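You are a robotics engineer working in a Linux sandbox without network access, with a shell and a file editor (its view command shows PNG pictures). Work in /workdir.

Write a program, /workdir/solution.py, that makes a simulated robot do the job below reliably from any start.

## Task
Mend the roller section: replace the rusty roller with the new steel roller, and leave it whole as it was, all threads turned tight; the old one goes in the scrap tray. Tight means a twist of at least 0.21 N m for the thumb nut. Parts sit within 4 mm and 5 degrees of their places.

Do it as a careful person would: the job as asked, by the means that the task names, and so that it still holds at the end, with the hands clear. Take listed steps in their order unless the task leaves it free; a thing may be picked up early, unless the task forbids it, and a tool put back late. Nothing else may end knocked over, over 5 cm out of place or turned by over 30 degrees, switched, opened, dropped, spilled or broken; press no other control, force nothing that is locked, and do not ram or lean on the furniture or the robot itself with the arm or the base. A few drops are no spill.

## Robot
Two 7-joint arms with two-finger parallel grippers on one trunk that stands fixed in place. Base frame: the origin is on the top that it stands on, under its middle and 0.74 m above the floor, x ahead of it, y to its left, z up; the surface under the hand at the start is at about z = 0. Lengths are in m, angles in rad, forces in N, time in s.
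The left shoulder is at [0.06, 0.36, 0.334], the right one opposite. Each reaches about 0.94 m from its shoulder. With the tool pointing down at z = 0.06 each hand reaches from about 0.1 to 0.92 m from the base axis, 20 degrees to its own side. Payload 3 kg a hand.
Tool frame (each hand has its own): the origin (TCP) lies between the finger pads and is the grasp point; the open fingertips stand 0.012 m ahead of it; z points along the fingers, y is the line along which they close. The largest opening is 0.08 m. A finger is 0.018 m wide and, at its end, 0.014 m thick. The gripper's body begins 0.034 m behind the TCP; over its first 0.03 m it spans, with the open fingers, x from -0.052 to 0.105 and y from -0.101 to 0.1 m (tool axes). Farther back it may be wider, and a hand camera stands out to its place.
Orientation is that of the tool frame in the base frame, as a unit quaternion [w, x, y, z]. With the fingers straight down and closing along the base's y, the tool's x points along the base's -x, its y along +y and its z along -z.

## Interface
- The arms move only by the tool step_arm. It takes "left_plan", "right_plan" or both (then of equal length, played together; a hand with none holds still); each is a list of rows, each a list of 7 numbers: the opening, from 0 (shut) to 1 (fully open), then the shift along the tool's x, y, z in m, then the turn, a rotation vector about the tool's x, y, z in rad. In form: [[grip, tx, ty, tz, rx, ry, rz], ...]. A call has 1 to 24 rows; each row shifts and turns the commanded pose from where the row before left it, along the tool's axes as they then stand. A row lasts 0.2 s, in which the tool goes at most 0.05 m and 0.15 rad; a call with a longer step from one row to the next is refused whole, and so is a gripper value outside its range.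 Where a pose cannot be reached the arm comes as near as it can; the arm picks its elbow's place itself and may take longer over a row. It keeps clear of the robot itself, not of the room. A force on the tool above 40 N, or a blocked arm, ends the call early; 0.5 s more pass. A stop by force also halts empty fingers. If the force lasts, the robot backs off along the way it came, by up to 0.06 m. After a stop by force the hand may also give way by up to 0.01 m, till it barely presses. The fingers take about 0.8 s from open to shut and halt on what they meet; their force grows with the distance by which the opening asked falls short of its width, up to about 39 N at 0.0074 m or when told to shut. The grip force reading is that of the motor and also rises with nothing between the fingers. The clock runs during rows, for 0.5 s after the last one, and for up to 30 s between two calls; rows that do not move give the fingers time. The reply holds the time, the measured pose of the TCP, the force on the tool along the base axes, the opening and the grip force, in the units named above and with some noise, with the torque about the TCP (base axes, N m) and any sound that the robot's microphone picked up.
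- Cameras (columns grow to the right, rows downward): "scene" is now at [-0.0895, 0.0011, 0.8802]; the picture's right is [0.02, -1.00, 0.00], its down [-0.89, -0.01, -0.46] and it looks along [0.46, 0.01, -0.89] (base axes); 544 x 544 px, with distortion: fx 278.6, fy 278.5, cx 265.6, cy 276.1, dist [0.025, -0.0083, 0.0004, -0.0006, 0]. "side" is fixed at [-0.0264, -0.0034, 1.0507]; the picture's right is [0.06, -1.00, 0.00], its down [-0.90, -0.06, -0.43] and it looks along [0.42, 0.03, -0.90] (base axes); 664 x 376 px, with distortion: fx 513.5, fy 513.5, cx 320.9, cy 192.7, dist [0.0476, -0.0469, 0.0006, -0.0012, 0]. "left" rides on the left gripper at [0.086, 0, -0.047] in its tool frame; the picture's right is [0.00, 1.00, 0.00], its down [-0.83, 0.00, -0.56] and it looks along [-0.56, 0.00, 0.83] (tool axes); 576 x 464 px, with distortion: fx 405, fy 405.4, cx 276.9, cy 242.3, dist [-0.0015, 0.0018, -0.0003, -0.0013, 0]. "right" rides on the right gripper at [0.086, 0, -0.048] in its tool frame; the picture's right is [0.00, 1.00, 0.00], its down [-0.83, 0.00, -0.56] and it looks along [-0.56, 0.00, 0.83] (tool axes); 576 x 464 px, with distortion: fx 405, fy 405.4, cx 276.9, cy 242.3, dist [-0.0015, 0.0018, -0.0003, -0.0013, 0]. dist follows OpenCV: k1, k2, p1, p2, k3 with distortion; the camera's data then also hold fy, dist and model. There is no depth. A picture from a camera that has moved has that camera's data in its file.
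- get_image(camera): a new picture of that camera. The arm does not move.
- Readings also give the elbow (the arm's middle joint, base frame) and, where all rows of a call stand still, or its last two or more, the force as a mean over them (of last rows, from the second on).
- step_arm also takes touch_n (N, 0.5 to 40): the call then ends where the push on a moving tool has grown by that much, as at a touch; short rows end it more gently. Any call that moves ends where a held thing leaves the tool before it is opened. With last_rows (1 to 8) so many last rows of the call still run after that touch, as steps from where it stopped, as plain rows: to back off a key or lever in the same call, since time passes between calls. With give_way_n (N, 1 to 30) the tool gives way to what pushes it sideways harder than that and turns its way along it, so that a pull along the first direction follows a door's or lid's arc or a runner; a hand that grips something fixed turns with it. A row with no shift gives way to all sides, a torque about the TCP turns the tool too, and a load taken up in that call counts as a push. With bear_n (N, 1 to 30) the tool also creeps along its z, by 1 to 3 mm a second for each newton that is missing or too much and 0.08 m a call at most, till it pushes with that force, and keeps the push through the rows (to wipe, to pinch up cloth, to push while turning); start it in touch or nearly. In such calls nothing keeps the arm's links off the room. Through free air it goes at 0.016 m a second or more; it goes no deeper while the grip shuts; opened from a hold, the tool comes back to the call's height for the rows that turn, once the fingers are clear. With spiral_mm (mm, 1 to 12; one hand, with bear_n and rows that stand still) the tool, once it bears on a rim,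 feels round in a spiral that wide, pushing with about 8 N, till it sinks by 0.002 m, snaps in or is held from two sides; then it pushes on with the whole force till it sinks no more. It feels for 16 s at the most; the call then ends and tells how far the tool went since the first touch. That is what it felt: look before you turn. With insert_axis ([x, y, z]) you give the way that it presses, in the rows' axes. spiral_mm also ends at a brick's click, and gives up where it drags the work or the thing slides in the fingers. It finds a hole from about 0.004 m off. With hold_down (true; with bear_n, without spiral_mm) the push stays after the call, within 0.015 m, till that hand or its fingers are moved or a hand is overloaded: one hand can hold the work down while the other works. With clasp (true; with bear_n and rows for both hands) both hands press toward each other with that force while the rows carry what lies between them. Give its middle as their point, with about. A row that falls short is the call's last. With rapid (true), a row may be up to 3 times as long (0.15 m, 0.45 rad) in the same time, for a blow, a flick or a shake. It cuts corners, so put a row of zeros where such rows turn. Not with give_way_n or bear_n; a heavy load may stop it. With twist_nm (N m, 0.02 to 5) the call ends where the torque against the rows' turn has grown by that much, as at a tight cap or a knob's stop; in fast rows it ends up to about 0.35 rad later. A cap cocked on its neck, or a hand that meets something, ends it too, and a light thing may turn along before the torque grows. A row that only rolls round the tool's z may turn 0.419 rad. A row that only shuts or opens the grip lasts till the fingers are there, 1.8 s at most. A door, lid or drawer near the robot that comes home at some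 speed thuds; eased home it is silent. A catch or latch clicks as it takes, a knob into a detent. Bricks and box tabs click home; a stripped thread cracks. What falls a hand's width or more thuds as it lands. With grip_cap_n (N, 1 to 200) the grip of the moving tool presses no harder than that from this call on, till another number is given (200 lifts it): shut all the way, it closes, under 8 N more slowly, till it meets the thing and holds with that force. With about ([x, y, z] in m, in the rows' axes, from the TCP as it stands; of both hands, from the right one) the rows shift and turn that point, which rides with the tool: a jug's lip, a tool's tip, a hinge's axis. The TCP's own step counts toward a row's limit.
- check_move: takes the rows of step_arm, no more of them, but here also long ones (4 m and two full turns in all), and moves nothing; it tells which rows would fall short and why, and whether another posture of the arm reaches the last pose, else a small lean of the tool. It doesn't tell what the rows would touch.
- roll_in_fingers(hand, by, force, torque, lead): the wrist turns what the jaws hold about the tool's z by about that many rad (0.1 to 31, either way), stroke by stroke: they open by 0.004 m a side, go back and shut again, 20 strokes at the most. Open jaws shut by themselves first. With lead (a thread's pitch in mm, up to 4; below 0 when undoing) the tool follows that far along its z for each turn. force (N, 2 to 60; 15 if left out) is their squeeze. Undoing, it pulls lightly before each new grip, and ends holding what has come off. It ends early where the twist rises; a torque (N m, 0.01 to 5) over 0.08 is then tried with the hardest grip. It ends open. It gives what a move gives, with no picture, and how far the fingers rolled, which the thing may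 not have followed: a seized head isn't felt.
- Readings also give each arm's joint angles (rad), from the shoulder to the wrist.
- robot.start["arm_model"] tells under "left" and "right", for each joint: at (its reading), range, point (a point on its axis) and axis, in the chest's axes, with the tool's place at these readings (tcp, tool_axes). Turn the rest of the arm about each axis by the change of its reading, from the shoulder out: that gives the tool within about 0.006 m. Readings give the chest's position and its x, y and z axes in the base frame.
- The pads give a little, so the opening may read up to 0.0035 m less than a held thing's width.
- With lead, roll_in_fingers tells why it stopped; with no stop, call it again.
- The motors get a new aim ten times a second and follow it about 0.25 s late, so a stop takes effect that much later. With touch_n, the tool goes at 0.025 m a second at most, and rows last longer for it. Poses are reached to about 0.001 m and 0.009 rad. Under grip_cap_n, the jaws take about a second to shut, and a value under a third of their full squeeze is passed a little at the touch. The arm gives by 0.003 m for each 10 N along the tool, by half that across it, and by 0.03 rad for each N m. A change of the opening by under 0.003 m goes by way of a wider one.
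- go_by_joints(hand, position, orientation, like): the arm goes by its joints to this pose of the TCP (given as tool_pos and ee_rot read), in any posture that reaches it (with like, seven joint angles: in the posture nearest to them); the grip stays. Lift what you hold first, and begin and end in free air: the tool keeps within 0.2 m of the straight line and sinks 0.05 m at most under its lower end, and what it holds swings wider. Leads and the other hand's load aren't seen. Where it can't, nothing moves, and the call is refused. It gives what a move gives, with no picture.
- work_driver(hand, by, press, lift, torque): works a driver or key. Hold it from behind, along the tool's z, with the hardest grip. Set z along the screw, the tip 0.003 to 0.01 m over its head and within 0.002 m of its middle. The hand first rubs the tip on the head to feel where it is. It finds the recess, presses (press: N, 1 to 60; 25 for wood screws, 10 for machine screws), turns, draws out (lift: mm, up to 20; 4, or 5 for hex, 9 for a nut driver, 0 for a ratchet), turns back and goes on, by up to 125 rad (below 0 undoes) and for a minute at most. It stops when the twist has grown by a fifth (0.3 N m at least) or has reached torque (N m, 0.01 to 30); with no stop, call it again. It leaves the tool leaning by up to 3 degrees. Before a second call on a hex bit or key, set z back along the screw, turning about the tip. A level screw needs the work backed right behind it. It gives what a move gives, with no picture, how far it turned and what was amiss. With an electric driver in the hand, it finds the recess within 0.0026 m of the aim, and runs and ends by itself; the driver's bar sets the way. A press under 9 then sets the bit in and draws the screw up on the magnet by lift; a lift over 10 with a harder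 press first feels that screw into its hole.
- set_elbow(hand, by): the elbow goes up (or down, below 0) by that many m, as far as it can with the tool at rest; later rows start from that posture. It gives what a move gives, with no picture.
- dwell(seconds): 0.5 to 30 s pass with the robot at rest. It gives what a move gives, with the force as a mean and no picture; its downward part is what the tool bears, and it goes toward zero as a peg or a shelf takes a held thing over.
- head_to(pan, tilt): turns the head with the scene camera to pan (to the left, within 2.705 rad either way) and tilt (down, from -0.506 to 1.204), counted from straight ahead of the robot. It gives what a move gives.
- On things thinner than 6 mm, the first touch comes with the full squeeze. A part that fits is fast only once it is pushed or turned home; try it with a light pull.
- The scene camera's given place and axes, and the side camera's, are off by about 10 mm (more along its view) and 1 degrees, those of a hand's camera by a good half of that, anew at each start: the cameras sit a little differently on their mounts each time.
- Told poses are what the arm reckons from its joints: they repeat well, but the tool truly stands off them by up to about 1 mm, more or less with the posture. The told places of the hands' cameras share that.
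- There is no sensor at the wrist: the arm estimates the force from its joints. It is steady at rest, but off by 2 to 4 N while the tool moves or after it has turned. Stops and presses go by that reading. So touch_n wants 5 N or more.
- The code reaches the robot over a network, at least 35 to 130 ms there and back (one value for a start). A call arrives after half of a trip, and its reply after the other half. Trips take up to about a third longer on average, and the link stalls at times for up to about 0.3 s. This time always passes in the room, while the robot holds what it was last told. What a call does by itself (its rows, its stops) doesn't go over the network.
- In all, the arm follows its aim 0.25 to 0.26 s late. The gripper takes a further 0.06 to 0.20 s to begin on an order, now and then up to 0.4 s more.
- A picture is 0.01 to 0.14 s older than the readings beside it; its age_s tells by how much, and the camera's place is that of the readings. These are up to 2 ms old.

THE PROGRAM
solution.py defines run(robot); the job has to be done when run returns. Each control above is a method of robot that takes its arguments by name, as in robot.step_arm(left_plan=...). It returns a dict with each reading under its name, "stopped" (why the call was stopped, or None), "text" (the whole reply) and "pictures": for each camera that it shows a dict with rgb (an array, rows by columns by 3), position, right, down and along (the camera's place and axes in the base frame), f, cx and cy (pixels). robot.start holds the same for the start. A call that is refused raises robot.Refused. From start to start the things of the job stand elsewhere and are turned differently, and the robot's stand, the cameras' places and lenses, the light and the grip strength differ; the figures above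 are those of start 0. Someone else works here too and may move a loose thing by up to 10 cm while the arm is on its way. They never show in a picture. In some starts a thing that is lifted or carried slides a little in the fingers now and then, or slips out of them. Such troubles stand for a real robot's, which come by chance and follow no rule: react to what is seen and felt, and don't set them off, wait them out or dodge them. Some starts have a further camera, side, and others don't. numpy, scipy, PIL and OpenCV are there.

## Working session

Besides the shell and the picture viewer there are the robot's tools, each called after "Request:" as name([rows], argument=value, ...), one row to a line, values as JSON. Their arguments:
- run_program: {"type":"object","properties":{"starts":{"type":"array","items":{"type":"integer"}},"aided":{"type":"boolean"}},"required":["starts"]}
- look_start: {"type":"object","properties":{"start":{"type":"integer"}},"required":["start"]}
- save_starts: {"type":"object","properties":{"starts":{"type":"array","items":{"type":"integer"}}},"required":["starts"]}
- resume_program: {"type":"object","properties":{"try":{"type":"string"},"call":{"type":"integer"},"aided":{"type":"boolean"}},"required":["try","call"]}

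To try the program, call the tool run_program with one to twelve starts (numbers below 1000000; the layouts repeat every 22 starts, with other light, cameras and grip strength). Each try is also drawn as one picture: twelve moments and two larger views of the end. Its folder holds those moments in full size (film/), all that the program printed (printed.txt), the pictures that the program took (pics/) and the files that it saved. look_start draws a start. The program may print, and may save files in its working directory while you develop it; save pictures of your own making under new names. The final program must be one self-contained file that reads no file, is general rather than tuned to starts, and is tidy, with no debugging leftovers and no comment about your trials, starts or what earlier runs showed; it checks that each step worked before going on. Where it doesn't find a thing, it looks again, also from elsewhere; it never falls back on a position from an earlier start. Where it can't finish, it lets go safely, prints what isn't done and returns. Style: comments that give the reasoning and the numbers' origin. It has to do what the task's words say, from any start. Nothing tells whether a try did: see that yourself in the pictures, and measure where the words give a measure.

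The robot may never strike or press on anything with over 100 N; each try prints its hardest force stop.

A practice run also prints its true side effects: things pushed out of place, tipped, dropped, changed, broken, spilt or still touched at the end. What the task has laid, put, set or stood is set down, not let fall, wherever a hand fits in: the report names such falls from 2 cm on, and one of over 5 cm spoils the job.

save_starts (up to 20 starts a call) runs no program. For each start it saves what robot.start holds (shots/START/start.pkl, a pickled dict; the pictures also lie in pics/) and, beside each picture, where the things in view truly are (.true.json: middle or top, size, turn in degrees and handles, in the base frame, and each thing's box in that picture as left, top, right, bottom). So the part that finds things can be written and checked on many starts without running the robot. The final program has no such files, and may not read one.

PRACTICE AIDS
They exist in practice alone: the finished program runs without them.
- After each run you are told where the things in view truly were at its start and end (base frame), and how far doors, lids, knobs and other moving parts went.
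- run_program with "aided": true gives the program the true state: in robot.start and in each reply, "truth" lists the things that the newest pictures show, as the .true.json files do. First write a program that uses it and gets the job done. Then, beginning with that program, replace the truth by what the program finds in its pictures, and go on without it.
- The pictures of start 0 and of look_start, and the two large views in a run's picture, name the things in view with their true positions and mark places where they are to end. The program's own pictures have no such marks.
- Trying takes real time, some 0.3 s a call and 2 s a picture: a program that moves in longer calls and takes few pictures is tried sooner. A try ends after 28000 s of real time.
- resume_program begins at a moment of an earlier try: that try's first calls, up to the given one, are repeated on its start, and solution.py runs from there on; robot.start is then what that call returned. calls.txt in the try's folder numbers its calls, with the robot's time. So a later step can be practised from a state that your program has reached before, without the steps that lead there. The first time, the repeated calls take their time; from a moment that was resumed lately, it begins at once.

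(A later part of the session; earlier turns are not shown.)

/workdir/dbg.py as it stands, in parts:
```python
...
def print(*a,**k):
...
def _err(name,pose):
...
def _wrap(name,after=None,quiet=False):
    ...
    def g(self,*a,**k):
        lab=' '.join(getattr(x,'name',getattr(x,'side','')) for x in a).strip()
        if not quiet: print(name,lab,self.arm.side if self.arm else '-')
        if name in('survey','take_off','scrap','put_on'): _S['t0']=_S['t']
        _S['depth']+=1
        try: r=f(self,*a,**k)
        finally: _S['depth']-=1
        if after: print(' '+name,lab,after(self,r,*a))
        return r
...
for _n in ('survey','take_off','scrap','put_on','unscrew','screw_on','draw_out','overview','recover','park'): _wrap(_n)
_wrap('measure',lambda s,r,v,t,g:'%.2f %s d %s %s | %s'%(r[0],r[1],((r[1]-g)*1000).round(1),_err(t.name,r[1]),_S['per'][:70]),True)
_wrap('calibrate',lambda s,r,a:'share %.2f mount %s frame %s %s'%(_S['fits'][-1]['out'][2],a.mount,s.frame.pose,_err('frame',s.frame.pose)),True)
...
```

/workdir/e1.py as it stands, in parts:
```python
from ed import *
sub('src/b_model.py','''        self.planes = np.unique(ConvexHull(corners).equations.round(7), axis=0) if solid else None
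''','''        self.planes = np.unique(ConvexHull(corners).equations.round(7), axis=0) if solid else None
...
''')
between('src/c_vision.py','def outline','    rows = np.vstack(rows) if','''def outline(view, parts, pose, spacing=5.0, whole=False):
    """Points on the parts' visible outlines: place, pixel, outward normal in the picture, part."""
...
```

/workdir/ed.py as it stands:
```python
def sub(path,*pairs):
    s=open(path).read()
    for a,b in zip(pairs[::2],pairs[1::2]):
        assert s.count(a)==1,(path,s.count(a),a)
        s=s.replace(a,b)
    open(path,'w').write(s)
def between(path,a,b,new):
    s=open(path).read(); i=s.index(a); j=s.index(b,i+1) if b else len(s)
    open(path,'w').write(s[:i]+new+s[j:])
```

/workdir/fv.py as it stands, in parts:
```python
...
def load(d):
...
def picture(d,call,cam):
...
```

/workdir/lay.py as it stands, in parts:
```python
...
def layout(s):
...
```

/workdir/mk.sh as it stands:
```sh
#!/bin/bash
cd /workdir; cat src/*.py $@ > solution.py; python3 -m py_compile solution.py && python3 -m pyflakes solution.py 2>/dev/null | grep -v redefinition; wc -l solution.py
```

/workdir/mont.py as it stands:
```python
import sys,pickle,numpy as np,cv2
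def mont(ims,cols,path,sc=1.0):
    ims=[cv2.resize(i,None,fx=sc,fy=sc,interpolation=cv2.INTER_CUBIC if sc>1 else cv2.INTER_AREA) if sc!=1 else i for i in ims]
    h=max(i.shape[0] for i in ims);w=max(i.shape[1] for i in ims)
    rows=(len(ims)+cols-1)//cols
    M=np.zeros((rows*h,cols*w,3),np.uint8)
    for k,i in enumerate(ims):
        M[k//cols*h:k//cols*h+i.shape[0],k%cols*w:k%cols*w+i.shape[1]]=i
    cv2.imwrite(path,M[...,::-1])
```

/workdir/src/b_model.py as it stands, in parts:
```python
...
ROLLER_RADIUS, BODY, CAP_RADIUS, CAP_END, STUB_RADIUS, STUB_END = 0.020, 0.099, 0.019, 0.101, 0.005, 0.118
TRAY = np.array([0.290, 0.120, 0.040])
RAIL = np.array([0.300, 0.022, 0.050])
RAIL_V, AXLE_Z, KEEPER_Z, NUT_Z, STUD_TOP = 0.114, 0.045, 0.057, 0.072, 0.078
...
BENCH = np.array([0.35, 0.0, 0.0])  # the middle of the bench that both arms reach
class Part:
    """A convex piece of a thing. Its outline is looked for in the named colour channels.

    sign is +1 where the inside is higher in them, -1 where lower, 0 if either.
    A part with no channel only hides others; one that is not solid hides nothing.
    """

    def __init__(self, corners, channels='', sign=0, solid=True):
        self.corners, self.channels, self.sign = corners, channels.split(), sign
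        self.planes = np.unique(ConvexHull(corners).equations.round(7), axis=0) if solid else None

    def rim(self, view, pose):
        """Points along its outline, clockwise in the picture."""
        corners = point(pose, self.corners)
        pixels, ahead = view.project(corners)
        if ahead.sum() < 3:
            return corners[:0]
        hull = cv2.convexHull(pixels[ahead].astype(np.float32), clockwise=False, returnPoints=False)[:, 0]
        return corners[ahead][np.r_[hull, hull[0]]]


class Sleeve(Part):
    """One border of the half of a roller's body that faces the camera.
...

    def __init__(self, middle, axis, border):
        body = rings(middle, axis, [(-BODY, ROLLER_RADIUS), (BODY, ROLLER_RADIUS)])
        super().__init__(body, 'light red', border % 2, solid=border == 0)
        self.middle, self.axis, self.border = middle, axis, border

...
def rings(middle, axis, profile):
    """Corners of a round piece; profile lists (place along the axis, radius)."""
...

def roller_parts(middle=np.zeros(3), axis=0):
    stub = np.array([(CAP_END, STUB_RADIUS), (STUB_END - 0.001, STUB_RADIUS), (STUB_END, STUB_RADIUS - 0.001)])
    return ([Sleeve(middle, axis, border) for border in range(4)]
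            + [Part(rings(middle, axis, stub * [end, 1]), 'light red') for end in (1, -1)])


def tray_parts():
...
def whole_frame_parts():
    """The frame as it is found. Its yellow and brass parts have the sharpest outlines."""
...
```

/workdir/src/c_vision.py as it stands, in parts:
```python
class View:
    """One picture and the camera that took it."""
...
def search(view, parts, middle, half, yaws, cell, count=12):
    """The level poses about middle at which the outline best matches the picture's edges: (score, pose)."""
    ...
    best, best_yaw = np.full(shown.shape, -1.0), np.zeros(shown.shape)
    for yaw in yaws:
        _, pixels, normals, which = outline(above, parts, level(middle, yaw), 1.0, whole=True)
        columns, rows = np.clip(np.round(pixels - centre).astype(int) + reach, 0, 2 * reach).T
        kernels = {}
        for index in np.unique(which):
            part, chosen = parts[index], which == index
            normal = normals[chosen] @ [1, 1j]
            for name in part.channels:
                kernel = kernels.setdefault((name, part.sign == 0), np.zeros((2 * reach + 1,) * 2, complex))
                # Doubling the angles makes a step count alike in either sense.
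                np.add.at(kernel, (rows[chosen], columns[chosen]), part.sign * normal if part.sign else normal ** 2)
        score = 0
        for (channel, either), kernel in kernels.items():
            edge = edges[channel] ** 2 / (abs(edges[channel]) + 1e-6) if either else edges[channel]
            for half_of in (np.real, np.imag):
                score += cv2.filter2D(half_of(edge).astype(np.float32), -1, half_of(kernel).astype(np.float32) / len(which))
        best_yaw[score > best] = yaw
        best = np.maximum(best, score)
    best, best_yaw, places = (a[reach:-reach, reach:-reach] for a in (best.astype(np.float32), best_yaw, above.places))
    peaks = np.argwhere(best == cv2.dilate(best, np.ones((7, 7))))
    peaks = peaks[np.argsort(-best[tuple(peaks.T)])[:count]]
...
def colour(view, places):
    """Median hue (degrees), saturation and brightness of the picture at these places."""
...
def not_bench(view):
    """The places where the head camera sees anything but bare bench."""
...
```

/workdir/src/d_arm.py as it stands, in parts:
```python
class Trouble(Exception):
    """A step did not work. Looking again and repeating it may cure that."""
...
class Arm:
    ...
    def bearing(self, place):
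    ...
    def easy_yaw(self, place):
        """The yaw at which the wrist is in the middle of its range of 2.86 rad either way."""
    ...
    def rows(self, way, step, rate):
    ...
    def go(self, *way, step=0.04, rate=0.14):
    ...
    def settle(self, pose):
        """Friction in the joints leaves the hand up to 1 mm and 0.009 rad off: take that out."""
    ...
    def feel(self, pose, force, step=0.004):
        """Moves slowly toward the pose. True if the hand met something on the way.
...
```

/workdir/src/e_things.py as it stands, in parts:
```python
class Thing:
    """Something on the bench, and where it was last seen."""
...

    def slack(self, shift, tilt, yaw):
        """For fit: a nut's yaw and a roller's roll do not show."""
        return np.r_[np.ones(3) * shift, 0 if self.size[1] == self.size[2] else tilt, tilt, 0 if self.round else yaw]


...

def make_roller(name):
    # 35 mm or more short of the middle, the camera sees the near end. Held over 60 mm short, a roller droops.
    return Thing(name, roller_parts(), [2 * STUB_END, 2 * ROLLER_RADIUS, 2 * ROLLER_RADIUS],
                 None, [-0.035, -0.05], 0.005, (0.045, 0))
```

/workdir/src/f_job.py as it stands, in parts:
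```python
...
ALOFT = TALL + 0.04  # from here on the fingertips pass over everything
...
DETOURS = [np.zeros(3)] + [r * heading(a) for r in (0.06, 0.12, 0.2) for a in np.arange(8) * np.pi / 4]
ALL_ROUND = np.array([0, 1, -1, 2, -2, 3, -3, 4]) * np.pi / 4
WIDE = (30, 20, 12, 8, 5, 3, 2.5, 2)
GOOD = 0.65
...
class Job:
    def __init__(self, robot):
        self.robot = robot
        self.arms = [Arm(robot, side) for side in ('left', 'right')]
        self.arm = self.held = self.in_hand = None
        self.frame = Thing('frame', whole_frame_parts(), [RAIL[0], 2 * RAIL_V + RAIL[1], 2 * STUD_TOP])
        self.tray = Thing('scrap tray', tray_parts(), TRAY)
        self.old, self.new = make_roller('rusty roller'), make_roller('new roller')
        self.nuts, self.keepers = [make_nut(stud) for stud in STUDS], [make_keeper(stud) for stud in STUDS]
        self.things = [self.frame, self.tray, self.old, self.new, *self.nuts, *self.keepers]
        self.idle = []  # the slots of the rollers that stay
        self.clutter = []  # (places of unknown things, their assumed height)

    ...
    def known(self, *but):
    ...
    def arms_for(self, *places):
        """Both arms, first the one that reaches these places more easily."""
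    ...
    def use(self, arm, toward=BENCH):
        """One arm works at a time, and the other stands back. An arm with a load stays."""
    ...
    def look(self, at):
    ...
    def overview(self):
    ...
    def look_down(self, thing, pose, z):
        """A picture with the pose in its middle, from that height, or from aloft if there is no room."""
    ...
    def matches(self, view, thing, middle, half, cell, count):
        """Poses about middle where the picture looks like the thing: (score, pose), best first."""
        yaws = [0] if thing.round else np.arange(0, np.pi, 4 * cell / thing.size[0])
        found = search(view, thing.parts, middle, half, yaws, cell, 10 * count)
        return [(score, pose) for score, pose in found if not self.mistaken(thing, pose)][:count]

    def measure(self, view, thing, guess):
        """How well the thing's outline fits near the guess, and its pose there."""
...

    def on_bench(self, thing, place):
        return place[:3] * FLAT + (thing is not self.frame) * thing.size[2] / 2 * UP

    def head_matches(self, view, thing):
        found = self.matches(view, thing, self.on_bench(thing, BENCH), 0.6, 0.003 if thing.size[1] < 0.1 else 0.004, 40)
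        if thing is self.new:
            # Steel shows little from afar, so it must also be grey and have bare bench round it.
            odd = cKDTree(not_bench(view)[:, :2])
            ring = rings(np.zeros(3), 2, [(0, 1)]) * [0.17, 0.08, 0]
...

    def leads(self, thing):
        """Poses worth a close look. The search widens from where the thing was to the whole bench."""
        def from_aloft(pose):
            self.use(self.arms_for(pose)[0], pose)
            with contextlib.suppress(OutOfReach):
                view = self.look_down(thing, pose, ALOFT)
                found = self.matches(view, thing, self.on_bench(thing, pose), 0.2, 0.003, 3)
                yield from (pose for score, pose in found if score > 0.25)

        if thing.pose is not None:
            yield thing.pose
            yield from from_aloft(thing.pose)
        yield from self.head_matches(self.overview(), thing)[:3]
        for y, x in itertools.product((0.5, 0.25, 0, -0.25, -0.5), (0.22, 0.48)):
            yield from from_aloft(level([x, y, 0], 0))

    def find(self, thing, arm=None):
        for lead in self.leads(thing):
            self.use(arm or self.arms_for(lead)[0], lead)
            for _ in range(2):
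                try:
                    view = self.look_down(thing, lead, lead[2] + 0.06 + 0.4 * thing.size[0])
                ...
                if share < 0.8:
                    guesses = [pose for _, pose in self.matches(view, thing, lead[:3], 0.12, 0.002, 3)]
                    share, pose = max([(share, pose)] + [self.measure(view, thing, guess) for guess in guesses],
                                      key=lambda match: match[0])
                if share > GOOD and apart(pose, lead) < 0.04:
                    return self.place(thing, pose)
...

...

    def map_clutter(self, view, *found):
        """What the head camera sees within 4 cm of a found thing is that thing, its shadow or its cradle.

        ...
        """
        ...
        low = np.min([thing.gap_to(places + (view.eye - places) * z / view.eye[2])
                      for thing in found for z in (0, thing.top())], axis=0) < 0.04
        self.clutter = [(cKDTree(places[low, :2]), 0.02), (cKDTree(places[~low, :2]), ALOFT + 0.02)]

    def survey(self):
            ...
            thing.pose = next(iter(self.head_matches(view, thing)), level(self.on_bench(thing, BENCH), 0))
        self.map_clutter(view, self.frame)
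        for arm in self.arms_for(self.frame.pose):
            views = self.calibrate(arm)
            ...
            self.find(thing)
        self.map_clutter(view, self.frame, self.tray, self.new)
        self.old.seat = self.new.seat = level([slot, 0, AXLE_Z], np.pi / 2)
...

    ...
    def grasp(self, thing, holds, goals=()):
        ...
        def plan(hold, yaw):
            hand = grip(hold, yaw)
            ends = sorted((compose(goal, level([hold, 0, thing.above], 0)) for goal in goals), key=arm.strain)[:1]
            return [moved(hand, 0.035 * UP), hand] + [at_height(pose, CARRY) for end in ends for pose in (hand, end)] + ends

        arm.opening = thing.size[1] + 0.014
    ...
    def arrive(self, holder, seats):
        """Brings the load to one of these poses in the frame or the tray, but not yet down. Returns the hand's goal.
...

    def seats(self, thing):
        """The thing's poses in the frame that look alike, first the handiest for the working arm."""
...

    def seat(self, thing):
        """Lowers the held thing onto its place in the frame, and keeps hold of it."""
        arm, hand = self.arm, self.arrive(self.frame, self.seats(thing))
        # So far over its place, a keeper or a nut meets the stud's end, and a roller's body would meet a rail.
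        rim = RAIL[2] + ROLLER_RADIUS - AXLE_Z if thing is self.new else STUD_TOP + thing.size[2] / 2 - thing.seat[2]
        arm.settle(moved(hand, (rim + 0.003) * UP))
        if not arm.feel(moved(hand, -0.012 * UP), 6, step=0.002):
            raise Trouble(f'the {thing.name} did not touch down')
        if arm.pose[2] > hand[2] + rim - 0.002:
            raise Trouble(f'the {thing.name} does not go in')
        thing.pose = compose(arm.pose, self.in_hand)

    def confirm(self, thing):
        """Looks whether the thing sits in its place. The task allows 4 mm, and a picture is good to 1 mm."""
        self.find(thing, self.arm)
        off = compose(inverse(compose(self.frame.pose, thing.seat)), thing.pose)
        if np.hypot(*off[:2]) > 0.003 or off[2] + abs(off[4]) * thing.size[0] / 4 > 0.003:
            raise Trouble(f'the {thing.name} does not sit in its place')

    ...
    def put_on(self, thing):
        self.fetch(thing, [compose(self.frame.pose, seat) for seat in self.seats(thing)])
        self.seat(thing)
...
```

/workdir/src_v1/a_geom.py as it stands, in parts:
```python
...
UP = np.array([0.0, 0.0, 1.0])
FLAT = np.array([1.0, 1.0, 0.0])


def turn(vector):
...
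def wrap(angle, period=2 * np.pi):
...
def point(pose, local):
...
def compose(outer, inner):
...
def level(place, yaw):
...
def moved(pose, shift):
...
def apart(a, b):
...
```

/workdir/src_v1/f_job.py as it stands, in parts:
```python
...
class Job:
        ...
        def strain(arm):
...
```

```bash
cd /workdir; python3 - <<'E'
from ed import *
between('src/f_job.py','    def seats(self, thing):','    def confirm','''    def seat(self, thing):
        """Lowers the held thing onto its place in the frame, and keeps hold of it."""
        arm = self.arm
        # A nut is set on with the wrist wound back, ready for a long first stroke.
        best = arm.easy_yaw(self.frame.pose) + 1.5 if thing.round else arm.bearing(self.frame.pose)
        hand = self.arrive(self.frame, sorted(thing.seats(), key=lambda seat: abs(wrap(self.frame.pose[5] + seat[5] - best))))
        # So far over its place, a keeper or a nut meets the stud's end, and a roller's body would meet a rail.
        rim = RAIL[2] + ROLLER_RADIUS - AXLE_Z if thing is self.new else STUD_TOP + thing.size[2] / 2 - thing.seat[2]
        arm.settle(moved(hand, (rim + 0.003) * UP))
        if not arm.feel(moved(hand, -0.012 * UP), 6, step=0.002):
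            raise Trouble(f'the {thing.name} did not touch down')
        # What stops on the pins' tips or in the slots' mouths, 11 mm up, slides home when it is let go.
        if arm.pose[2] > hand[2] + min(rim - 0.002, 0.014):
            raise Trouble(f'the {thing.name} does not go in')
        thing.pose = compose(arm.pose, self.in_hand)

''')
sub('src/f_job.py',"for seat in self.seats(thing)])","for seat in thing.seats()])",
"            ends = sorted((compose(goal, level([hold, 0, thing.above], 0)) for goal in goals), key=arm.strain)[:1]\n",
"""            ends = sorted((compose(goal, level([hold, 0, thing.above], 0)) for goal in goals),
                          key=lambda end: arm.strain(end) + 0.005 * abs(wrap(end[5] - arm.easy_yaw(end))))[:1]
""","        self.map_clutter(view, self.frame)\n","        self.map_clutter(view)\n","self.map_clutter(view, self.frame, self.tray, self.new)","self.map_clutter(view)",
"def map_clutter(self, view, *found):","def map_clutter(self, view):","for thing in found for z in","for thing in self.known() for z in",
"ALL_ROUND = np.array([0, 1, -1, 2, -2, 3, -3, 4]) * np.pi / 4\n","")
sub('src/a_geom.py',"FLAT = np.array([1.0, 1.0, 0.0])\n","FLAT = np.array([1.0, 1.0, 0.0])\nALL_ROUND = np.array([0, 1, -1, 2, -2, 3, -3, 4]) * np.pi / 4\n")
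sub('src/e_things.py',"    def slack(",'''    def seats(self):
        """Its poses in the frame that look alike."""
        return [compose(self.seat, level(np.zeros(3), angle)) for angle in (ALL_ROUND if self.round else (0, np.pi))]

    def slack(''')
E
./mk.sh dbg.py
cat > t18.py <<'E'
from fv import *
from lay import layout
class R: pass
job=Job.__new__(Job)
job.frame=Thing('frame', whole_frame_parts(), [0.3,0.25,2*STUD_TOP]); job.tray=Thing('scrap tray',tray_parts(),TRAY); job.old,job.new=make_roller('a'),make_roller('b')
job.things=[job.frame,job.tray,job.old,job.new]; job.held=None; job.idle=[]
for d in sorted(glob.glob('runs/01[5-9]_*')+glob.glob('runs/0[2-9]*')):
    s=int(d.split('start')[1]); fr,tr,nw,T=layout(s%22)
    v=View(picture(d,9,'scene'),np.zeros(6)); t0=time.time()
    for t in job.things: t.pose=None
    job.frame.pose=job.head_matches(v,job.frame)[0]
    M=job.head_matches(v,job.new)
    print(s,[(p[:2].round(2),int(apart(p,nw['centre'])*1000)) for p in M[:4]],'%.0fs'%(time.time()-t0))
E
python3 t18.py
```

```text
1322 solution.py
0 [(array([0.27, 0.37]), 21), (array([ 0.36, -0.35]), 704), (array([ 0.36, -0.37]), 716), (array([ 0.36, -0.34]), 686)] 12s
1 [(array([0.2 , 0.32]), 33), (array([ 0.34, -0.39]), 697), (array([ 0.34, -0.35]), 653), (array([ 0.34, -0.34]), 642)] 12s
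11 [(array([0.18, 0.14]), 10), (array([0.16, 0.14]), 13), (array([0.18, 0.12]), 20), (array([0.16, 0.12]), 25)] 13sTraceback (most recent call last):
  File "/workdir/t18.py", line 9, in <module>
    v=View(picture(d,9,'scene'),np.zeros(6)); t0=time.time()
           ~~~~~~~^^^^^^^^^^^^^
  File "/workdir/fv.py", line 14, in picture
    p=pics[calls.index(call)]; assert cam in p
           ~~~~~~~~~~~^^^^^^
ValueError: 9 is not in list
```

```bash
cd /workdir; sed -i "s/picture(d,9,'scene')/picture(d,[int(l.split()[0]) for l in open(d+'\/calls.txt') if 'get_image' in l][0],'scene')/" t18.py; python3 t18.py; python3 - <<'E'
from fv import *
ims=[picture(d,[int(l.split()[0]) for l in open(d+'/calls.txt') if 'get_image' in l][0],'scene')['rgb'][100:450] for d in ('runs/015_start4','runs/015_start12')]
mont(ims,2,'v/a.png',1.6)
E
```

```text
0 [(array([0.27, 0.37]), 21), (array([ 0.36, -0.35]), 704), (array([ 0.36, -0.37]), 716), (array([ 0.36, -0.34]), 686)] 13s
1 [(array([0.2 , 0.32]), 33), (array([ 0.34, -0.39]), 697), (array([ 0.34, -0.35]), 653), (array([ 0.34, -0.34]), 642)] 12s
11 [(array([0.18, 0.14]), 10), (array([0.16, 0.14]), 13), (array([0.18, 0.12]), 20), (array([0.16, 0.12]), 25)] 13s
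12 [(array([ 0.35, -0.21]), 671), (array([ 0.35, -0.22]), 686), (array([ 0.66, -0.17]), 673), (array([ 0.7 , -0.17]), 691)] 13s
19 [(array([ 0.35, -0.26]), 633), (array([ 0.35, -0.33]), 698), (array([ 0.35, -0.31]), 675), (array([ 0.66, -0.28]), 670)] 13s
4 [(array([ 0.35, -0.25]), 680), (array([ 0.35, -0.22]), 654), (array([ 0.35, -0.23]), 669), (array([ 0.35, -0.17]), 603)] 13s
```

View /workdir/v/a.png

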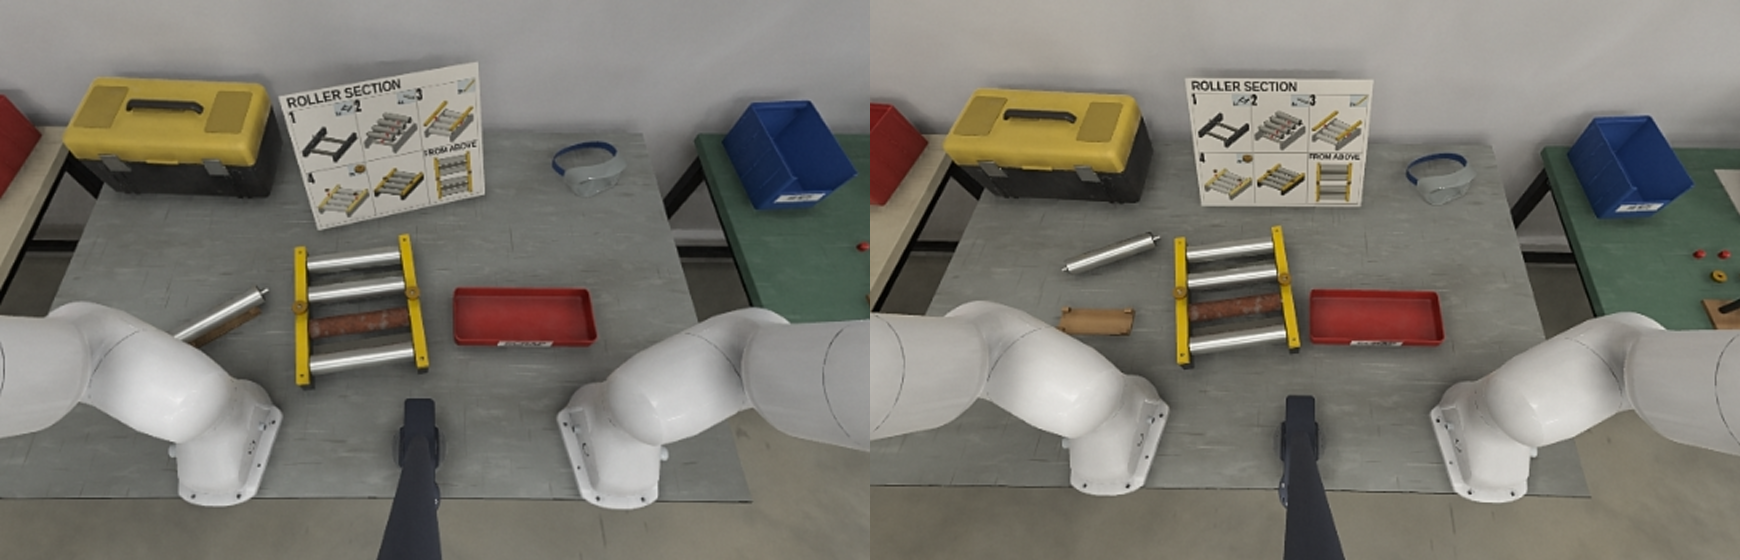

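```bash
cd /workdir; python3 - <<'E'
from ed import *
sub('src/b_model.py',"def __init__(self, middle, axis, border):","def __init__(self, middle, axis, border, channels):","super().__init__(body, 'light red', border % 2","super().__init__(body, channels, border % 2",
"def roller_parts(middle=np.zeros(3), axis=0):","def roller_parts(middle=np.zeros(3), axis=0, channels='light red'):","Sleeve(middle, axis, border) for","Sleeve(middle, axis, border, channels) for",
"in the named colour channels.","in the named colour channels, from afar in the first.")
between('src/c_vision.py',"            for name in part.channels:\n                kernel =","        score = 0\n",'''            kernel = kernels.setdefault((part.channels[0], part.sign == 0), np.zeros((2 * reach + 1,) * 2, complex))
            # Doubling the angles makes a step count alike in either sense.
            np.add.at(kernel, (rows[chosen], columns[chosen]), part.sign * normal if part.sign else normal ** 2)
''')
sub('src/e_things.py',"def make_roller(name):","def make_roller(name, channels):","roller_parts(),","roller_parts(channels=channels),")
sub('src/f_job.py',"make_roller('rusty roller'), make_roller('new roller')","make_roller('rusty roller', 'red light'), make_roller('new roller', 'light red')")
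sub('t18.py',"make_roller('a'),make_roller('b')","make_roller('a','red'),make_roller('b','light red')")
E
cat > t19.py <<'E'
from fv import *
from lay import layout
pics=[]
for d in sorted(glob.glob('runs/01[5-9]_*')+glob.glob('runs/0[2-9]*')):
    try: pics.append((int(d.split('start')[1]),picture(d,[int(l.split()[0]) for l in open(d+'/calls.txt') if 'get_image' in l][0],'scene')))
    except Exception as e: pass
for f in sorted(glob.glob('runs/010_*/data.pkl')): pics.append((int(f.split('start')[1].split('/')[0]),pickle.load(open(f,'rb'))[0]['pic']))
rp=roller_parts()
for s,pic in pics:
    fr,tr,nw,T=layout(s%22); v=View(pic,np.zeros(6))
    F=search(v,rp,BENCH+.02*UP,.6,np.arange(0,np.pi,.05),.003,300)
    odd=cKDTree(not_bench(v)[:,:2]); ring=rings(np.zeros(3),2,[(0,1)])*[.17,.08,0]; out=[]
    for a,p in F:
        free=(odd.query(point(p,ring)[:,:2])[0]>.006).mean()
        sp=np.linspace(-.08,.08,9)[:,None]*[1,0,0]
        prof=np.array([colour(v,point(p,sp+[0,w,0])) for w in np.arange(-.036,.037,.006)])
        ridge=prof[3:10,2].max()/max(prof[:4,2].min(),prof[-4:,2].min(),1)
        out.append((a,free,prof[6,1],ridge,apart(p,nw['centre']),p))
    def rank(key):
        o=sorted(out,key=lambda r:-key(r)); t=[i for i,r in enumerate(o) if r[4]<.045]; f=[r for r in o if r[4]>.12][0]
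        return '%s %.2f vs %.2f %s'%(t[:1],key(o[t[0]]) if t else 0,key(f),f[5][:2].round(2))
    print(s,'|',rank(lambda r:r[0]*r[1]*(r[2]<.3)),'|',rank(lambda r:r[0]*r[1]*(r[2]<.3)*np.clip(r[3]-1,0,.7)))
E
python3 t19.py
```

```text
0 | [0] 0.37 vs 0.27 [0.49 0.05] | [0] 0.26 vs 0.19 [0.49 0.05]
1 | [0] 0.44 vs 0.25 [ 0.15 -0.  ] | [0] 0.22 vs 0.18 [ 0.15 -0.  ]
11 | [0] 0.42 vs 0.29 [ 0.44 -0.17] | [0] 0.30 vs 0.20 [ 0.44 -0.17]
12 | [0] 0.44 vs 0.24 [-0.02 -0.31] | [0] 0.31 vs 0.16 [0.44 0.17]
19 | [0] 0.28 vs 0.28 [0.32 0.06] | [8] 0.11 vs 0.18 [0.33 0.06]
4 | [33] 0.18 vs 0.27 [0.4  0.16] | [8] 0.13 vs 0.19 [0.4  0.16]
1 | [4] 0.26 vs 0.30 [ 0.03 -0.55] | [21] 0.08 vs 0.20 [ 0.15 -0.  ]
13 | [0] 0.29 vs 0.28 [0.28 0.08] | [1] 0.19 vs 0.20 [0.28 0.08]
19 | [0] 0.30 vs 0.27 [0.33 0.06] | [7] 0.13 vs 0.19 [0.33 0.06]
21 | [0] 0.34 vs 0.28 [ 0.26 -0.03] | [0] 0.24 vs 0.19 [ 0.29 -0.04]
4 | [] 0.00 vs 0.27 [ 0.78 -0.45] | [] 0.00 vs 0.18 [0.4  0.16]
5 | [9] 0.22 vs 0.26 [ 0.71 -0.27] | [3] 0.12 vs 0.15 [0.31 0.06]
```

```bash
cd /workdir; python3 - <<'E'
from ed import *
between('src/f_job.py','    def leads(self, thing):','    def find(','''    def leads(self, thing):
        """Poses worth a close look. The search widens from where the thing was to the whole bench."""
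        def places():
            yield thing.pose
            yield from self.head_matches(self.overview(), thing)[:3]
            yield from (level([x, y, 0], 0) for y in (0.45, 0.2, -0.05, -0.3, -0.5) for x in (0.22, 0.46))

        yield thing.pose
        seen = []
        for place in places():
            if all(apart(place, other) > 0.06 for other in seen):
                seen.append(place)
                self.use(self.arms_for(place)[0], place)
                with contextlib.suppress(OutOfReach):
                    view = self.look_down(thing, place, ALOFT)
                    # A thing that slipped may lie on the bench or on top of the rollers.
                    found = [self.best_fit(view, thing, self.on_bench(thing, place) + lift * UP, 0.2, 0.003)
                             for lift in (0, AXLE_Z + ROLLER_RADIUS)]
                    yield from (pose for share, pose in sorted(found, key=lambda match: -match[0]) if share > 0.55)

''')
sub('src/f_job.py','''                    guesses = [pose for _, pose in self.matches(view, thing, lead[:3], 0.12, 0.002, 3)]
                    share, pose = max([(share, pose)] + [self.measure(view, thing, guess) for guess in guesses],
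                                      key=lambda match: match[0])
''','''                    share, pose = max((share, pose), self.best_fit(view, thing, lead[:3], 0.12, 0.002), key=lambda match: match[0])
''','''    def on_bench(self''','''    def best_fit(self, view, thing, middle, half, cell):
        fits = [self.measure(view, thing, guess) for _, guess in self.matches(view, thing, middle, half, cell, 5)]
        return max(fits, key=lambda match: match[0], default=(0.0, None))

    def on_bench(self''',"BENCH), 0.6, 0.003 if thing.size[1] < 0.1 else 0.004, 40)","BENCH), 0.6, 0.003 if thing.size[1] < 0.1 else 0.004, 150)",
"yaws, cell, 10 * count)","yaws, cell, count + 40)")
sub('dbg.py',"_wrap('measure',lambda","_wrap('best_fit',lambda s,r,v,t,*a:'%.2f %s %s'%(r[0],r[1],_err(t.name,r[1]) if r[0] else ''),True)\n_wrap('measure',lambda",
"        if after: print(' '+name","        if after and not (name=='measure' and inspect.stack(0)[1].function in ('best_fit','<listcomp>')): print(' '+name")
E
./mk.sh dbg.py
```

```text
1328 solution.py
```

Request:
run_program(starts=[110,111,114,121,122,129,131,126], aided=true)

```text
start 110: the program ran to its end; ended at 1434 s after 866 calls; force stops 0; side effects: none; picture: runs/016_start110/film.png
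truly, at the start (base frame, m): roller section frame middle [0.354, 0.014, 0.039], turned -80.0 degrees; steel roller middle [0.244, -0.006, 0.045], turned -80.0 degrees; steel roller middle [0.273, 0.345, 0.028], turned -71.0 degrees; steel roller middle [0.391, 0.021, 0.045], turned -80.0 degrees; steel roller middle [0.465, 0.034, 0.045], turned -80.0 degrees; yellow keeper bar middle [0.334, 0.127, 0.057], turned -80.0 degrees; yellow keeper bar middle [0.374, -0.098, 0.057], turned -80.0 degrees; thumb nut middle [0.334, 0.127, 0.072], turned -80.0 degrees; thumb nut middle [0.374, -0.098, 0.072], turned -80.0 degrees; rusty roller middle [0.317, 0.008, 0.045], turned -80.0 degrees; scrap tray top [0.265, -0.315, 0.004], turned -90.0 degrees; tool box lid middle [0.689, 0.47, 0.167], turned to -0.0 degrees (shut 0.0, open 105.0); leaflet middle [0.695, -0.045, 0.133], turned -91.0 degrees; scrap tray middle [0.265, -0.315, 0.02], turned -90.0 degrees; safety goggles middle [0.68, -0.52, 0.037], turned -65.0 degrees; tool box middle [0.69, 0.47, 0.062], turned -92.0 degrees
truly, at the end (base frame, m): roller section frame middle [0.355, 0.015, 0.039], turned -80.0 degrees; steel roller middle [0.244, -0.006, 0.045], turned -80.0 degrees; steel roller middle [0.317, 0.008, 0.045], turned -80.0 degrees; steel roller middle [0.391, 0.021, 0.045], turned -80.0 degrees; steel roller middle [0.465, 0.034, 0.045], turned -80.0 degrees; yellow keeper bar middle [0.431, 0.485, 0.007], turned -148.0 degrees; yellow keeper bar middle [0.375, -0.098, 0.057], turned -80.0 degrees; thumb nut middle [0.414, 0.245, 0.008], turned -172.0 degrees; thumb nut middle [0.375, -0.098, 0.077], turned 7.0 degrees; rusty roller middle [0.266, -0.315, 0.024], turned 89.0 degrees; scrap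 tray top [0.265, -0.315, 0.004], turned -90.0 degrees; scrap tray middle [0.265, -0.315, 0.02], turned -90.0 degrees; leaflet middle [0.695, -0.045, 0.133], turned -91.0 degrees
truly, parts that move: tool box lid turns from 0 (shut) to 105 (open) degrees: -0 at the start, -0 to -0 on the way, -0 at the end
[ 475   783] Trouble: the nut does not get tight.
[ 575   934] Trouble: the thumb nut does not sit in its place.
[ 677  1108] Trouble: the nut does not get tight.
[ 778  1277] Trouble: the nut does not get tight.
[ 866  1434] Trouble: the thumb nut does not sit in its place.
[ 866  1434] Not done: ABORT
[ 866  1434] END cpu 53

start 111: the program ran to its end; ended at 1943 s after 1113 calls; force stops 2, the hardest at 40 N; side effects: none; picture: runs/016_start111/film.png
truly, at the start (base frame, m): roller section frame middle [0.283, -0.036, 0.039], turned -94.0 degrees; steel roller middle [0.171, -0.028, 0.045], turned -94.0 degrees; steel roller middle [0.202, 0.291, 0.028], turned -104.0 degrees; steel roller middle [0.321, -0.039, 0.045], turned -94.0 degrees; steel roller middle [0.396, -0.044, 0.045], turned -94.0 degrees; yellow keeper bar middle [0.292, 0.078, 0.057], turned -94.0 degrees; yellow keeper bar middle [0.275, -0.15, 0.057], turned -94.0 degrees; thumb nut middle [0.292, 0.078, 0.072], turned -94.0 degrees; thumb nut middle [0.275, -0.15, 0.072], turned -94.0 degrees; rusty roller middle [0.246, -0.033, 0.045], turned -94.0 degrees; scrap tray top [0.265, -0.365, 0.004], turned -90.0 degrees; safety goggles middle [0.68, -0.57, 0.037], turned -65.0 degrees; leaflet middle [0.582, -0.101, 0.133], turned -87.0 degrees; scrap tray middle [0.265, -0.365, 0.02], turned -90.0 degrees; tool box lid middle [0.689, 0.42, 0.167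], turned to -0.0 degrees (shut 0.0, open 105.0)
truly, at the end (base frame, m): roller section frame middle [0.293, -0.037, 0.039], turned -97.0 degrees; steel roller middle [0.182, -0.024, 0.045], turned -97.0 degrees; steel roller middle [0.256, -0.033, 0.045], turned -97.0 degrees; steel roller middle [0.33, -0.041, 0.045], turned -97.0 degrees; steel roller middle [0.404, -0.051, 0.045], turned -97.0 degrees; yellow keeper bar middle [0.307, 0.075, 0.057], turned -97.0 degrees; yellow keeper bar middle [0.279, -0.151, 0.057], turned -97.0 degrees; thumb nut middle [0.307, 0.076, 0.072], turned -99.0 degrees; thumb nut middle [0.278, -0.15, 0.072], turned -110.0 degrees; rusty roller middle [0.265, -0.367, 0.024], turned -90.0 degrees; scrap tray top [0.265, -0.365, 0.004], turned -90.0 degrees
truly, parts that move: tool box lid turns from 0 (shut) to 105 (open) degrees: -0 at the start, -0 to -0 on the way, -0 at the end
[ 311   580] Trouble: the keeper was not found.
[ 733  1258] Trouble: the nut does not get tight.
[ 791  1352] Trouble: the thumb nut does not go in.
[ 872  1518] Trouble: the nut does not get tight.
[1113  1943] END cpu 143

start 114: the program ran to its end; ended at 1038 s after 470 calls; force stops 0; side effects: none; picture: runs/016_start114/film.png
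truly, at the start (base frame, m): roller section frame middle [0.276, 0.13, 0.039], turned -81.0 degrees; steel roller middle [0.165, 0.113, 0.045], turned -81.0 degrees; steel roller middle [0.256, 0.428, 0.028], turned -56.0 degrees; steel roller middle [0.313, 0.136, 0.045], turned -81.0 degrees; steel roller middle [0.387, 0.147, 0.045], turned -81.0 degrees; yellow keeper bar middle [0.259, 0.243, 0.057], turned -81.0 degrees; yellow keeper bar middle [0.293, 0.017, 0.057], turned -81.0 degrees; thumb nut middle [0.259, 0.243, 0.072], turned -81.0 degrees; thumb nut middle [0.293, 0.017, 0.072], turned -81.0 degrees; rusty roller middle [0.239, 0.124, 0.045], turned -81.0 degrees; scrap tray top [0.265, -0.215, 0.004], turned -90.0 degrees; tool box lid middle [0.689, 0.57, 0.167], turned to -0.0 degrees (shut 0.0, open 105.0); leaflet middle [0.64, 0.072, 0.133], turned -74.0 degrees; tool box middle [0.69, 0.57, 0.062], turned -92.0 degrees; roller cradle middle [0.256, 0.428, 0.01], turned -56.0 degrees
truly, at the end (base frame, m): roller section frame middle [0.276, 0.13, 0.039], turned -81.0 degrees; steel roller middle [0.165, 0.113, 0.045], turned -81.0 degrees; steel roller middle [0.256, 0.428, 0.028], turned -56.0 degrees; steel roller middle [0.313, 0.136, 0.045], turned -81.0 degrees; steel roller middle [0.387, 0.147, 0.045], turned -81.0 degrees; yellow keeper bar middle [0.259, 0.243, 0.057], turned -81.0 degrees; yellow keeper bar middle [0.293, 0.017, 0.057], turned -81.0 degrees; thumb nut middle [0.259, 0.243, 0.072], turned -81.0 degrees; thumb nut middle [0.293, 0.017, 0.072], turned -81.0 degrees; rusty roller middle [0.239, 0.124, 0.045], turned -81.0 degrees; scrap tray top [0.265, -0.215, 0.004], turned -90.0 degrees; leaflet middle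 [0.64, 0.072, 0.133], turned -74.0 degrees
truly, parts that move: tool box lid turns from 0 (shut) to 105 (open) degrees: -0 at the start, -0 to -0 on the way, -0 at the end
[  95   210] Trouble: it found no way there; nothing moved.
[ 191   421] Trouble: it found no way there; nothing moved.
[ 283   625] Trouble: it found no way there; nothing moved.
[ 378   828] Trouble: it found no way there; nothing moved.
[ 470  1038] Trouble: it found no way there; nothing moved.
[ 470  1038] Not done: ABORT
[ 470  1038] END cpu 242

start 121: the program ran to its end; ended at 906 s after 576 calls; force stops 0; side effects: rs leaflet is still touched; picture: runs/016_start121/film.png
truly, at the start (base frame, m): roller section frame middle [0.309, -0.143, 0.039], turned -97.0 degrees; steel roller middle [0.197, -0.131, 0.045], turned -97.0 degrees; steel roller middle [0.176, 0.14, 0.028], turned -95.0 degrees; steel roller middle [0.346, -0.148, 0.045], turned -97.0 degrees; steel roller middle [0.421, -0.156, 0.045], turned -97.0 degrees; yellow keeper bar middle [0.322, -0.03, 0.057], turned -97.0 degrees; yellow keeper bar middle [0.296, -0.257, 0.057], turned -97.0 degrees; thumb nut middle [0.322, -0.03, 0.072], turned -97.0 degrees; thumb nut middle [0.296, -0.257, 0.072], turned -97.0 degrees; rusty roller middle [0.272, -0.139, 0.045], turned -97.0 degrees; scrap tray top [0.265, -0.465, 0.004], turned -90.0 degrees; leaflet middle [0.655, -0.273, 0.133], turned -83.0 degrees; scrap tray middle [0.265, -0.465, 0.02], turned -90.0 degrees; safety goggles middle [0.68, -0.67, 0.037], turned -65.0 degrees; tool box lid middle [0.689, 0.32, 0.167], turned to -0.0 degrees (shut 0.0, open 105.0)
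truly, at the end (base frame, m): roller section frame middle [0.309, -0.143, 0.039], turned -97.0 degrees; steel roller middle [0.197, -0.131, 0.045], turned -97.0 degrees; steel roller middle [0.176, 0.14, 0.028], turned -95.0 degrees; steel roller middle [0.346, -0.148, 0.045], turned -97.0 degrees; steel roller middle [0.421, -0.156, 0.045], turned -97.0 degrees; yellow keeper bar middle [0.415, 0.125, 0.007], turned -118.0 degrees; yellow keeper bar middle [0.296, -0.257, 0.057], turned -97.0 degrees; thumb nut middle [0.341, 0.066, 0.008], turned 148.0 degrees; thumb nut middle [0.287, -0.209, 0.008], turned -8.0 degrees; rusty roller middle [0.272, -0.139, 0.045], turned -97.0 degrees; scrap tray top [0.265, -0.465, 0.004], turned -90.0 degrees; leaflet middle [0.67, -0.269, 0.133], turned -86.0 degrees
truly, parts that move: tool box lid turns from 0 (shut) to 105 (open) degrees: -0 at the start, -0 to -0 on the way, -0 at the end
[ 219   410] Trouble: the left arm stopped in row 10 (left hand): the held thing left the tool; the commanded 
[ 270   510] Trouble: it found no way there; nothing moved.
[ 457   695] Trouble: the thumb nut was not found.
[ 565   888] Trouble: the hand met something on its way.
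[ 576   906] Trouble: the hand met something on its way.
[ 576   906] Not done: ABORT
[ 576   906] END cpu 81

start 122: the program ran to its end; ended at 2009 s after 771 calls; force stops 0; side effects: rs roller1 is still touched; picture: runs/016_start122/film.png
truly, at the start (base frame, m): roller section frame middle [0.311, 0.15, 0.039], turned -80.0 degrees; steel roller middle [0.2, 0.131, 0.045], turned -80.0 degrees; steel roller middle [0.422, 0.457, 0.02], turned 115.0 degrees; steel roller middle [0.348, 0.156, 0.045], turned -80.0 degrees; steel roller middle [0.422, 0.168, 0.045], turned -80.0 degrees; yellow keeper bar middle [0.292, 0.262, 0.057], turned -80.0 degrees; yellow keeper bar middle [0.33, 0.037, 0.057], turned -80.0 degrees; thumb nut middle [0.292, 0.262, 0.072], turned -80.0 degrees; thumb nut middle [0.33, 0.037, 0.072], turned -80.0 degrees; rusty roller middle [0.274, 0.143, 0.045], turned -80.0 degrees; scrap tray top [0.265, -0.165, 0.004], turned -90.0 degrees; leaflet middle [0.681, 0.056, 0.133], turned -89.0 degrees; tool box lid middle [0.689, 0.62, 0.167], turned to -0.0 degrees (shut 0.0, open 105.0); tool box middle [0.69, 0.62, 0.062], turned -92.0 degrees; roller cradle middle [0.25, 0.46, 0.01], turned -90.0 degrees; safety goggles middle [0.68, -0.37, 0.037], turned -65.0 degrees
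truly, at the end (base frame, m): roller section frame middle [0.311, 0.15, 0.039], turned -80.0 degrees; steel roller middle [0.2, 0.131, 0.045], turned -80.0 degrees; steel roller middle [0.344, -0.41, 0.309], turned -41.0 degrees; steel roller middle [0.348, 0.156, 0.045], turned -80.0 degrees; steel roller middle [0.422, 0.168, 0.045], turned -80.0 degrees; yellow keeper bar middle [0.49, -0.355, 0.007], turned -36.0 degrees; yellow keeper bar middle [0.445, -0.202, 0.007], turned -14.0 degrees; thumb nut middle [0.34, 0.364, 0.008], turned 177.0 degrees; thumb nut middle [0.4, -0.054, 0.008], turned 10.0 degrees; rusty roller middle [0.264, -0.163, 0.024], turned 90.0 degrees; scrap tray top [0.265, -0.165, 0.004], turned -90.0 degrees; safety goggles middle [0.68, -0.37, 0.037], turned -65.0 degrees; scrap tray middle [0.265, -0.165, 0.02], turned -90.0 degrees
truly, parts that move: tool box lid turns from 0 (shut) to 105 (open) degrees: -0 at the start, -0 to -0 on the way, -0 at the end
[ 387   716] Trouble: the new roller does not sit in its place.
[ 529  1153] Trouble: the frame was not found.
[ 663  1605] Trouble: the frame was not found.
[ 771  2009] Not done: ABORT
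[ 771  2009] END cpu 771

start 129: the program ran to its end; ended at 1435 s after 806 calls; force stops 0; side effects: rs nut1 is still touched; picture: runs/016_start129/film.png
truly, at the start (base frame, m): roller section frame middle [0.23, 0.064, 0.039], turned -85.0 degrees; steel roller middle [0.118, 0.054, 0.045], turned -85.0 degrees; steel roller middle [0.455, 0.361, 0.02], turned 43.0 degrees; steel roller middle [0.267, 0.067, 0.045], turned -85.0 degrees; steel roller middle [0.342, 0.074, 0.045], turned -85.0 degrees; yellow keeper bar middle [0.219, 0.177, 0.057], turned -85.0 degrees; yellow keeper bar middle [0.24, -0.05, 0.057], turned -85.0 degrees; thumb nut middle [0.219, 0.177, 0.072], turned -85.0 degrees; thumb nut middle [0.24, -0.05, 0.072], turned -85.0 degrees; rusty roller middle [0.192, 0.06, 0.045], turned -85.0 degrees; scrap tray top [0.265, -0.265, 0.004], turned -90.0 degrees; leaflet middle [0.658, -0.034, 0.133], turned -84.0 degrees; tool box lid middle [0.689, 0.52, 0.167], turned to -0.0 degrees (shut 0.0, open 105.0); tool box middle [0.69, 0.52, 0.062], turned -92.0 degrees; roller cradle middle [0.25, 0.36, 0.01], turned -90.0 degrees; scrap tray middle [0.265, -0.265, 0.02], turned -90.0 degrees
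truly, at the end (base frame, m): roller section frame middle [0.229, 0.063, 0.039], turned -85.0 degrees; steel roller middle [0.117, 0.053, 0.045], turned -85.0 degrees; steel roller middle [0.192, 0.059, 0.045], turned 95.0 degrees; steel roller middle [0.267, 0.067, 0.045], turned -85.0 degrees; steel roller middle [0.342, 0.074, 0.045], turned -85.0 degrees; yellow keeper bar middle [0.445, -0.504, 0.007], turned -85.0 degrees; yellow keeper bar middle [0.24, -0.051, 0.057], turned -85.0 degrees; thumb nut middle [0.506, 0.229, 0.008], turned -41.0 degrees; thumb nut middle [0.24, -0.05, 0.077], turned 146.0 degrees; rusty roller middle [0.265, -0.264, 0.024], turned -90.0 degrees; scrap tray top [0.265, -0.265, 0.004], turned -90.0 degrees; scrap tray middle [0.265, -0.265, 0.02], turned -90.0 degrees; leaflet middle [0.658, -0.034, 0.133], turned -84.0 degrees; roller cradle middle [0.25, 0.36, 0.01], turned -90.0 degrees
truly, parts that move: tool box lid turns from 0 (shut) to 105 (open) degrees: -0 at the start, -0 to -0 on the way, -0 at the end
[ 218   434] Trouble: the part slipped out of the fingers.
[ 499   870] Trouble: the thumb nut does not sit in its place.
[ 600  1058] Trouble: the nut does not get tight.
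[ 704  1248] Trouble: the thumb nut does not sit in its place.
[ 806  1435] Trouble: the nut does not get tight.
[ 806  1435] Not done: ABORT
[ 806  1435] END cpu 49

start 131: the program ran to its end; ended at 1274 s after 763 calls; force stops 0; side effects: none; picture: runs/016_start131/film.png
truly, at the start (base frame, m): roller section frame middle [0.394, -0.027, 0.039], turned -91.0 degrees; steel roller middle [0.281, -0.024, 0.045], turned -91.0 degrees; steel roller middle [0.136, 0.16, 0.02], turned -90.0 degrees; steel roller middle [0.431, -0.027, 0.045], turned -91.0 degrees; steel roller middle [0.506, -0.029, 0.045], turned -91.0 degrees; yellow keeper bar middle [0.396, 0.087, 0.057], turned -91.0 degrees; yellow keeper bar middle [0.391, -0.14, 0.057], turned -91.0 degrees; thumb nut middle [0.396, 0.087, 0.072], turned -91.0 degrees; thumb nut middle [0.391, -0.14, 0.072], turned -91.0 degrees; rusty roller middle [0.356, -0.026, 0.045], turned -91.0 degrees; scrap tray top [0.265, -0.365, 0.004], turned -90.0 degrees; tool box lid middle [0.689, 0.42, 0.167], turned to -0.0 degrees (shut 0.0, open 105.0); leaflet middle [0.684, -0.108, 0.133], turned -86.0 degrees; scrap tray middle [0.265, -0.365, 0.02], turned -90.0 degrees; tool box middle [0.69, 0.42, 0.062], turned -92.0 degrees; safety goggles middle [0.68, -0.57, 0.037], turned -65.0 degrees
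truly, at the end (base frame, m): roller section frame middle [0.394, -0.026, 0.039], turned -91.0 degrees; steel roller middle [0.281, -0.024, 0.045], turned -91.0 degrees; steel roller middle [0.357, -0.025, 0.045], turned -91.0 degrees; steel roller middle [0.431, -0.027, 0.045], turned -91.0 degrees; steel roller middle [0.506, -0.029, 0.045], turned -91.0 degrees; yellow keeper bar middle [0.397, 0.088, 0.057], turned -91.0 degrees; yellow keeper bar middle [0.392, -0.14, 0.057], turned -91.0 degrees; thumb nut middle [0.396, 0.088, 0.072], turned -141.0 degrees; thumb nut middle [0.391, -0.14, 0.072], turned -97.0 degrees; rusty roller middle [0.265, -0.367, 0.024], turned -90.0 degrees; scrap tray top [0.265, -0.365, 0.004], turned -90.0 degrees
truly, parts that move: tool box lid turns from 0 (shut) to 105 (open) degrees: -0 at the start, -0 to -0 on the way, -0 at the end
[ 604  1010] Trouble: the nut does not get tight.
[ 670  1114] Trouble: the thumb nut does not go in.
[ 763  1274] END cpu 67

start 126: the program ran to its end; ended at 1025 s after 582 calls; force stops 0; side effects: none; picture: runs/016_start126/film.png
truly, at the start (base frame, m): roller section frame middle [0.251, 0.037, 0.039], turned -89.0 degrees; steel roller middle [0.139, 0.035, 0.045], turned -89.0 degrees; steel roller middle [0.416, 0.256, 0.02], turned -12.0 degrees; steel roller middle [0.289, 0.037, 0.045], turned -89.0 degrees; steel roller middle [0.364, 0.038, 0.045], turned -89.0 degrees; yellow keeper bar middle [0.249, 0.151, 0.057], turned -89.0 degrees; yellow keeper bar middle [0.253, -0.077, 0.057], turned -89.0 degrees; thumb nut middle [0.249, 0.151, 0.072], turned -89.0 degrees; thumb nut middle [0.253, -0.077, 0.072], turned -89.0 degrees;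 rusty roller middle [0.214, 0.036, 0.045], turned -89.0 degrees; scrap tray top [0.265, -0.265, 0.004], turned -90.0 degrees; tool box lid middle [0.689, 0.52, 0.167], turned to -0.0 degrees (shut 0.0, open 105.0); leaflet middle [0.697, 0.015, 0.133], turned -90.0 degrees; scrap tray middle [0.265, -0.265, 0.02], turned -90.0 degrees; tool box middle [0.69, 0.52, 0.062], turned -92.0 degrees; safety goggles middle [0.68, -0.47, 0.037], turned -65.0 degrees
truly, at the end (base frame, m): roller section frame middle [0.251, 0.037, 0.039], turned -89.0 degrees; steel roller middle [0.139, 0.035, 0.045], turned -89.0 degrees; steel roller middle [0.213, 0.037, 0.045], turned -89.0 degrees; steel roller middle [0.288, 0.037, 0.045], turned -89.0 degrees; steel roller middle [0.363, 0.038, 0.045], turned -89.0 degrees; yellow keeper bar middle [0.249, 0.151, 0.057], turned -89.0 degrees; yellow keeper bar middle [0.253, -0.077, 0.057], turned -89.0 degrees; thumb nut middle [0.249, 0.151, 0.075], turned -126.0 degrees; thumb nut middle [0.253, -0.077, 0.072], turned -121.0 degrees; rusty roller middle [0.265, -0.266, 0.024], turned 90.0 degrees; scrap tray top [0.265, -0.265, 0.004], turned -90.0 degrees
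truly, parts that move: tool box lid turns from 0 (shut) to 105 (open) degrees: -0 at the start, -0 to -0 on the way, -0 at the end
[ 527   901] Trouble: the thumb nut does not go in.
[ 582  1025] END cpu 42
```

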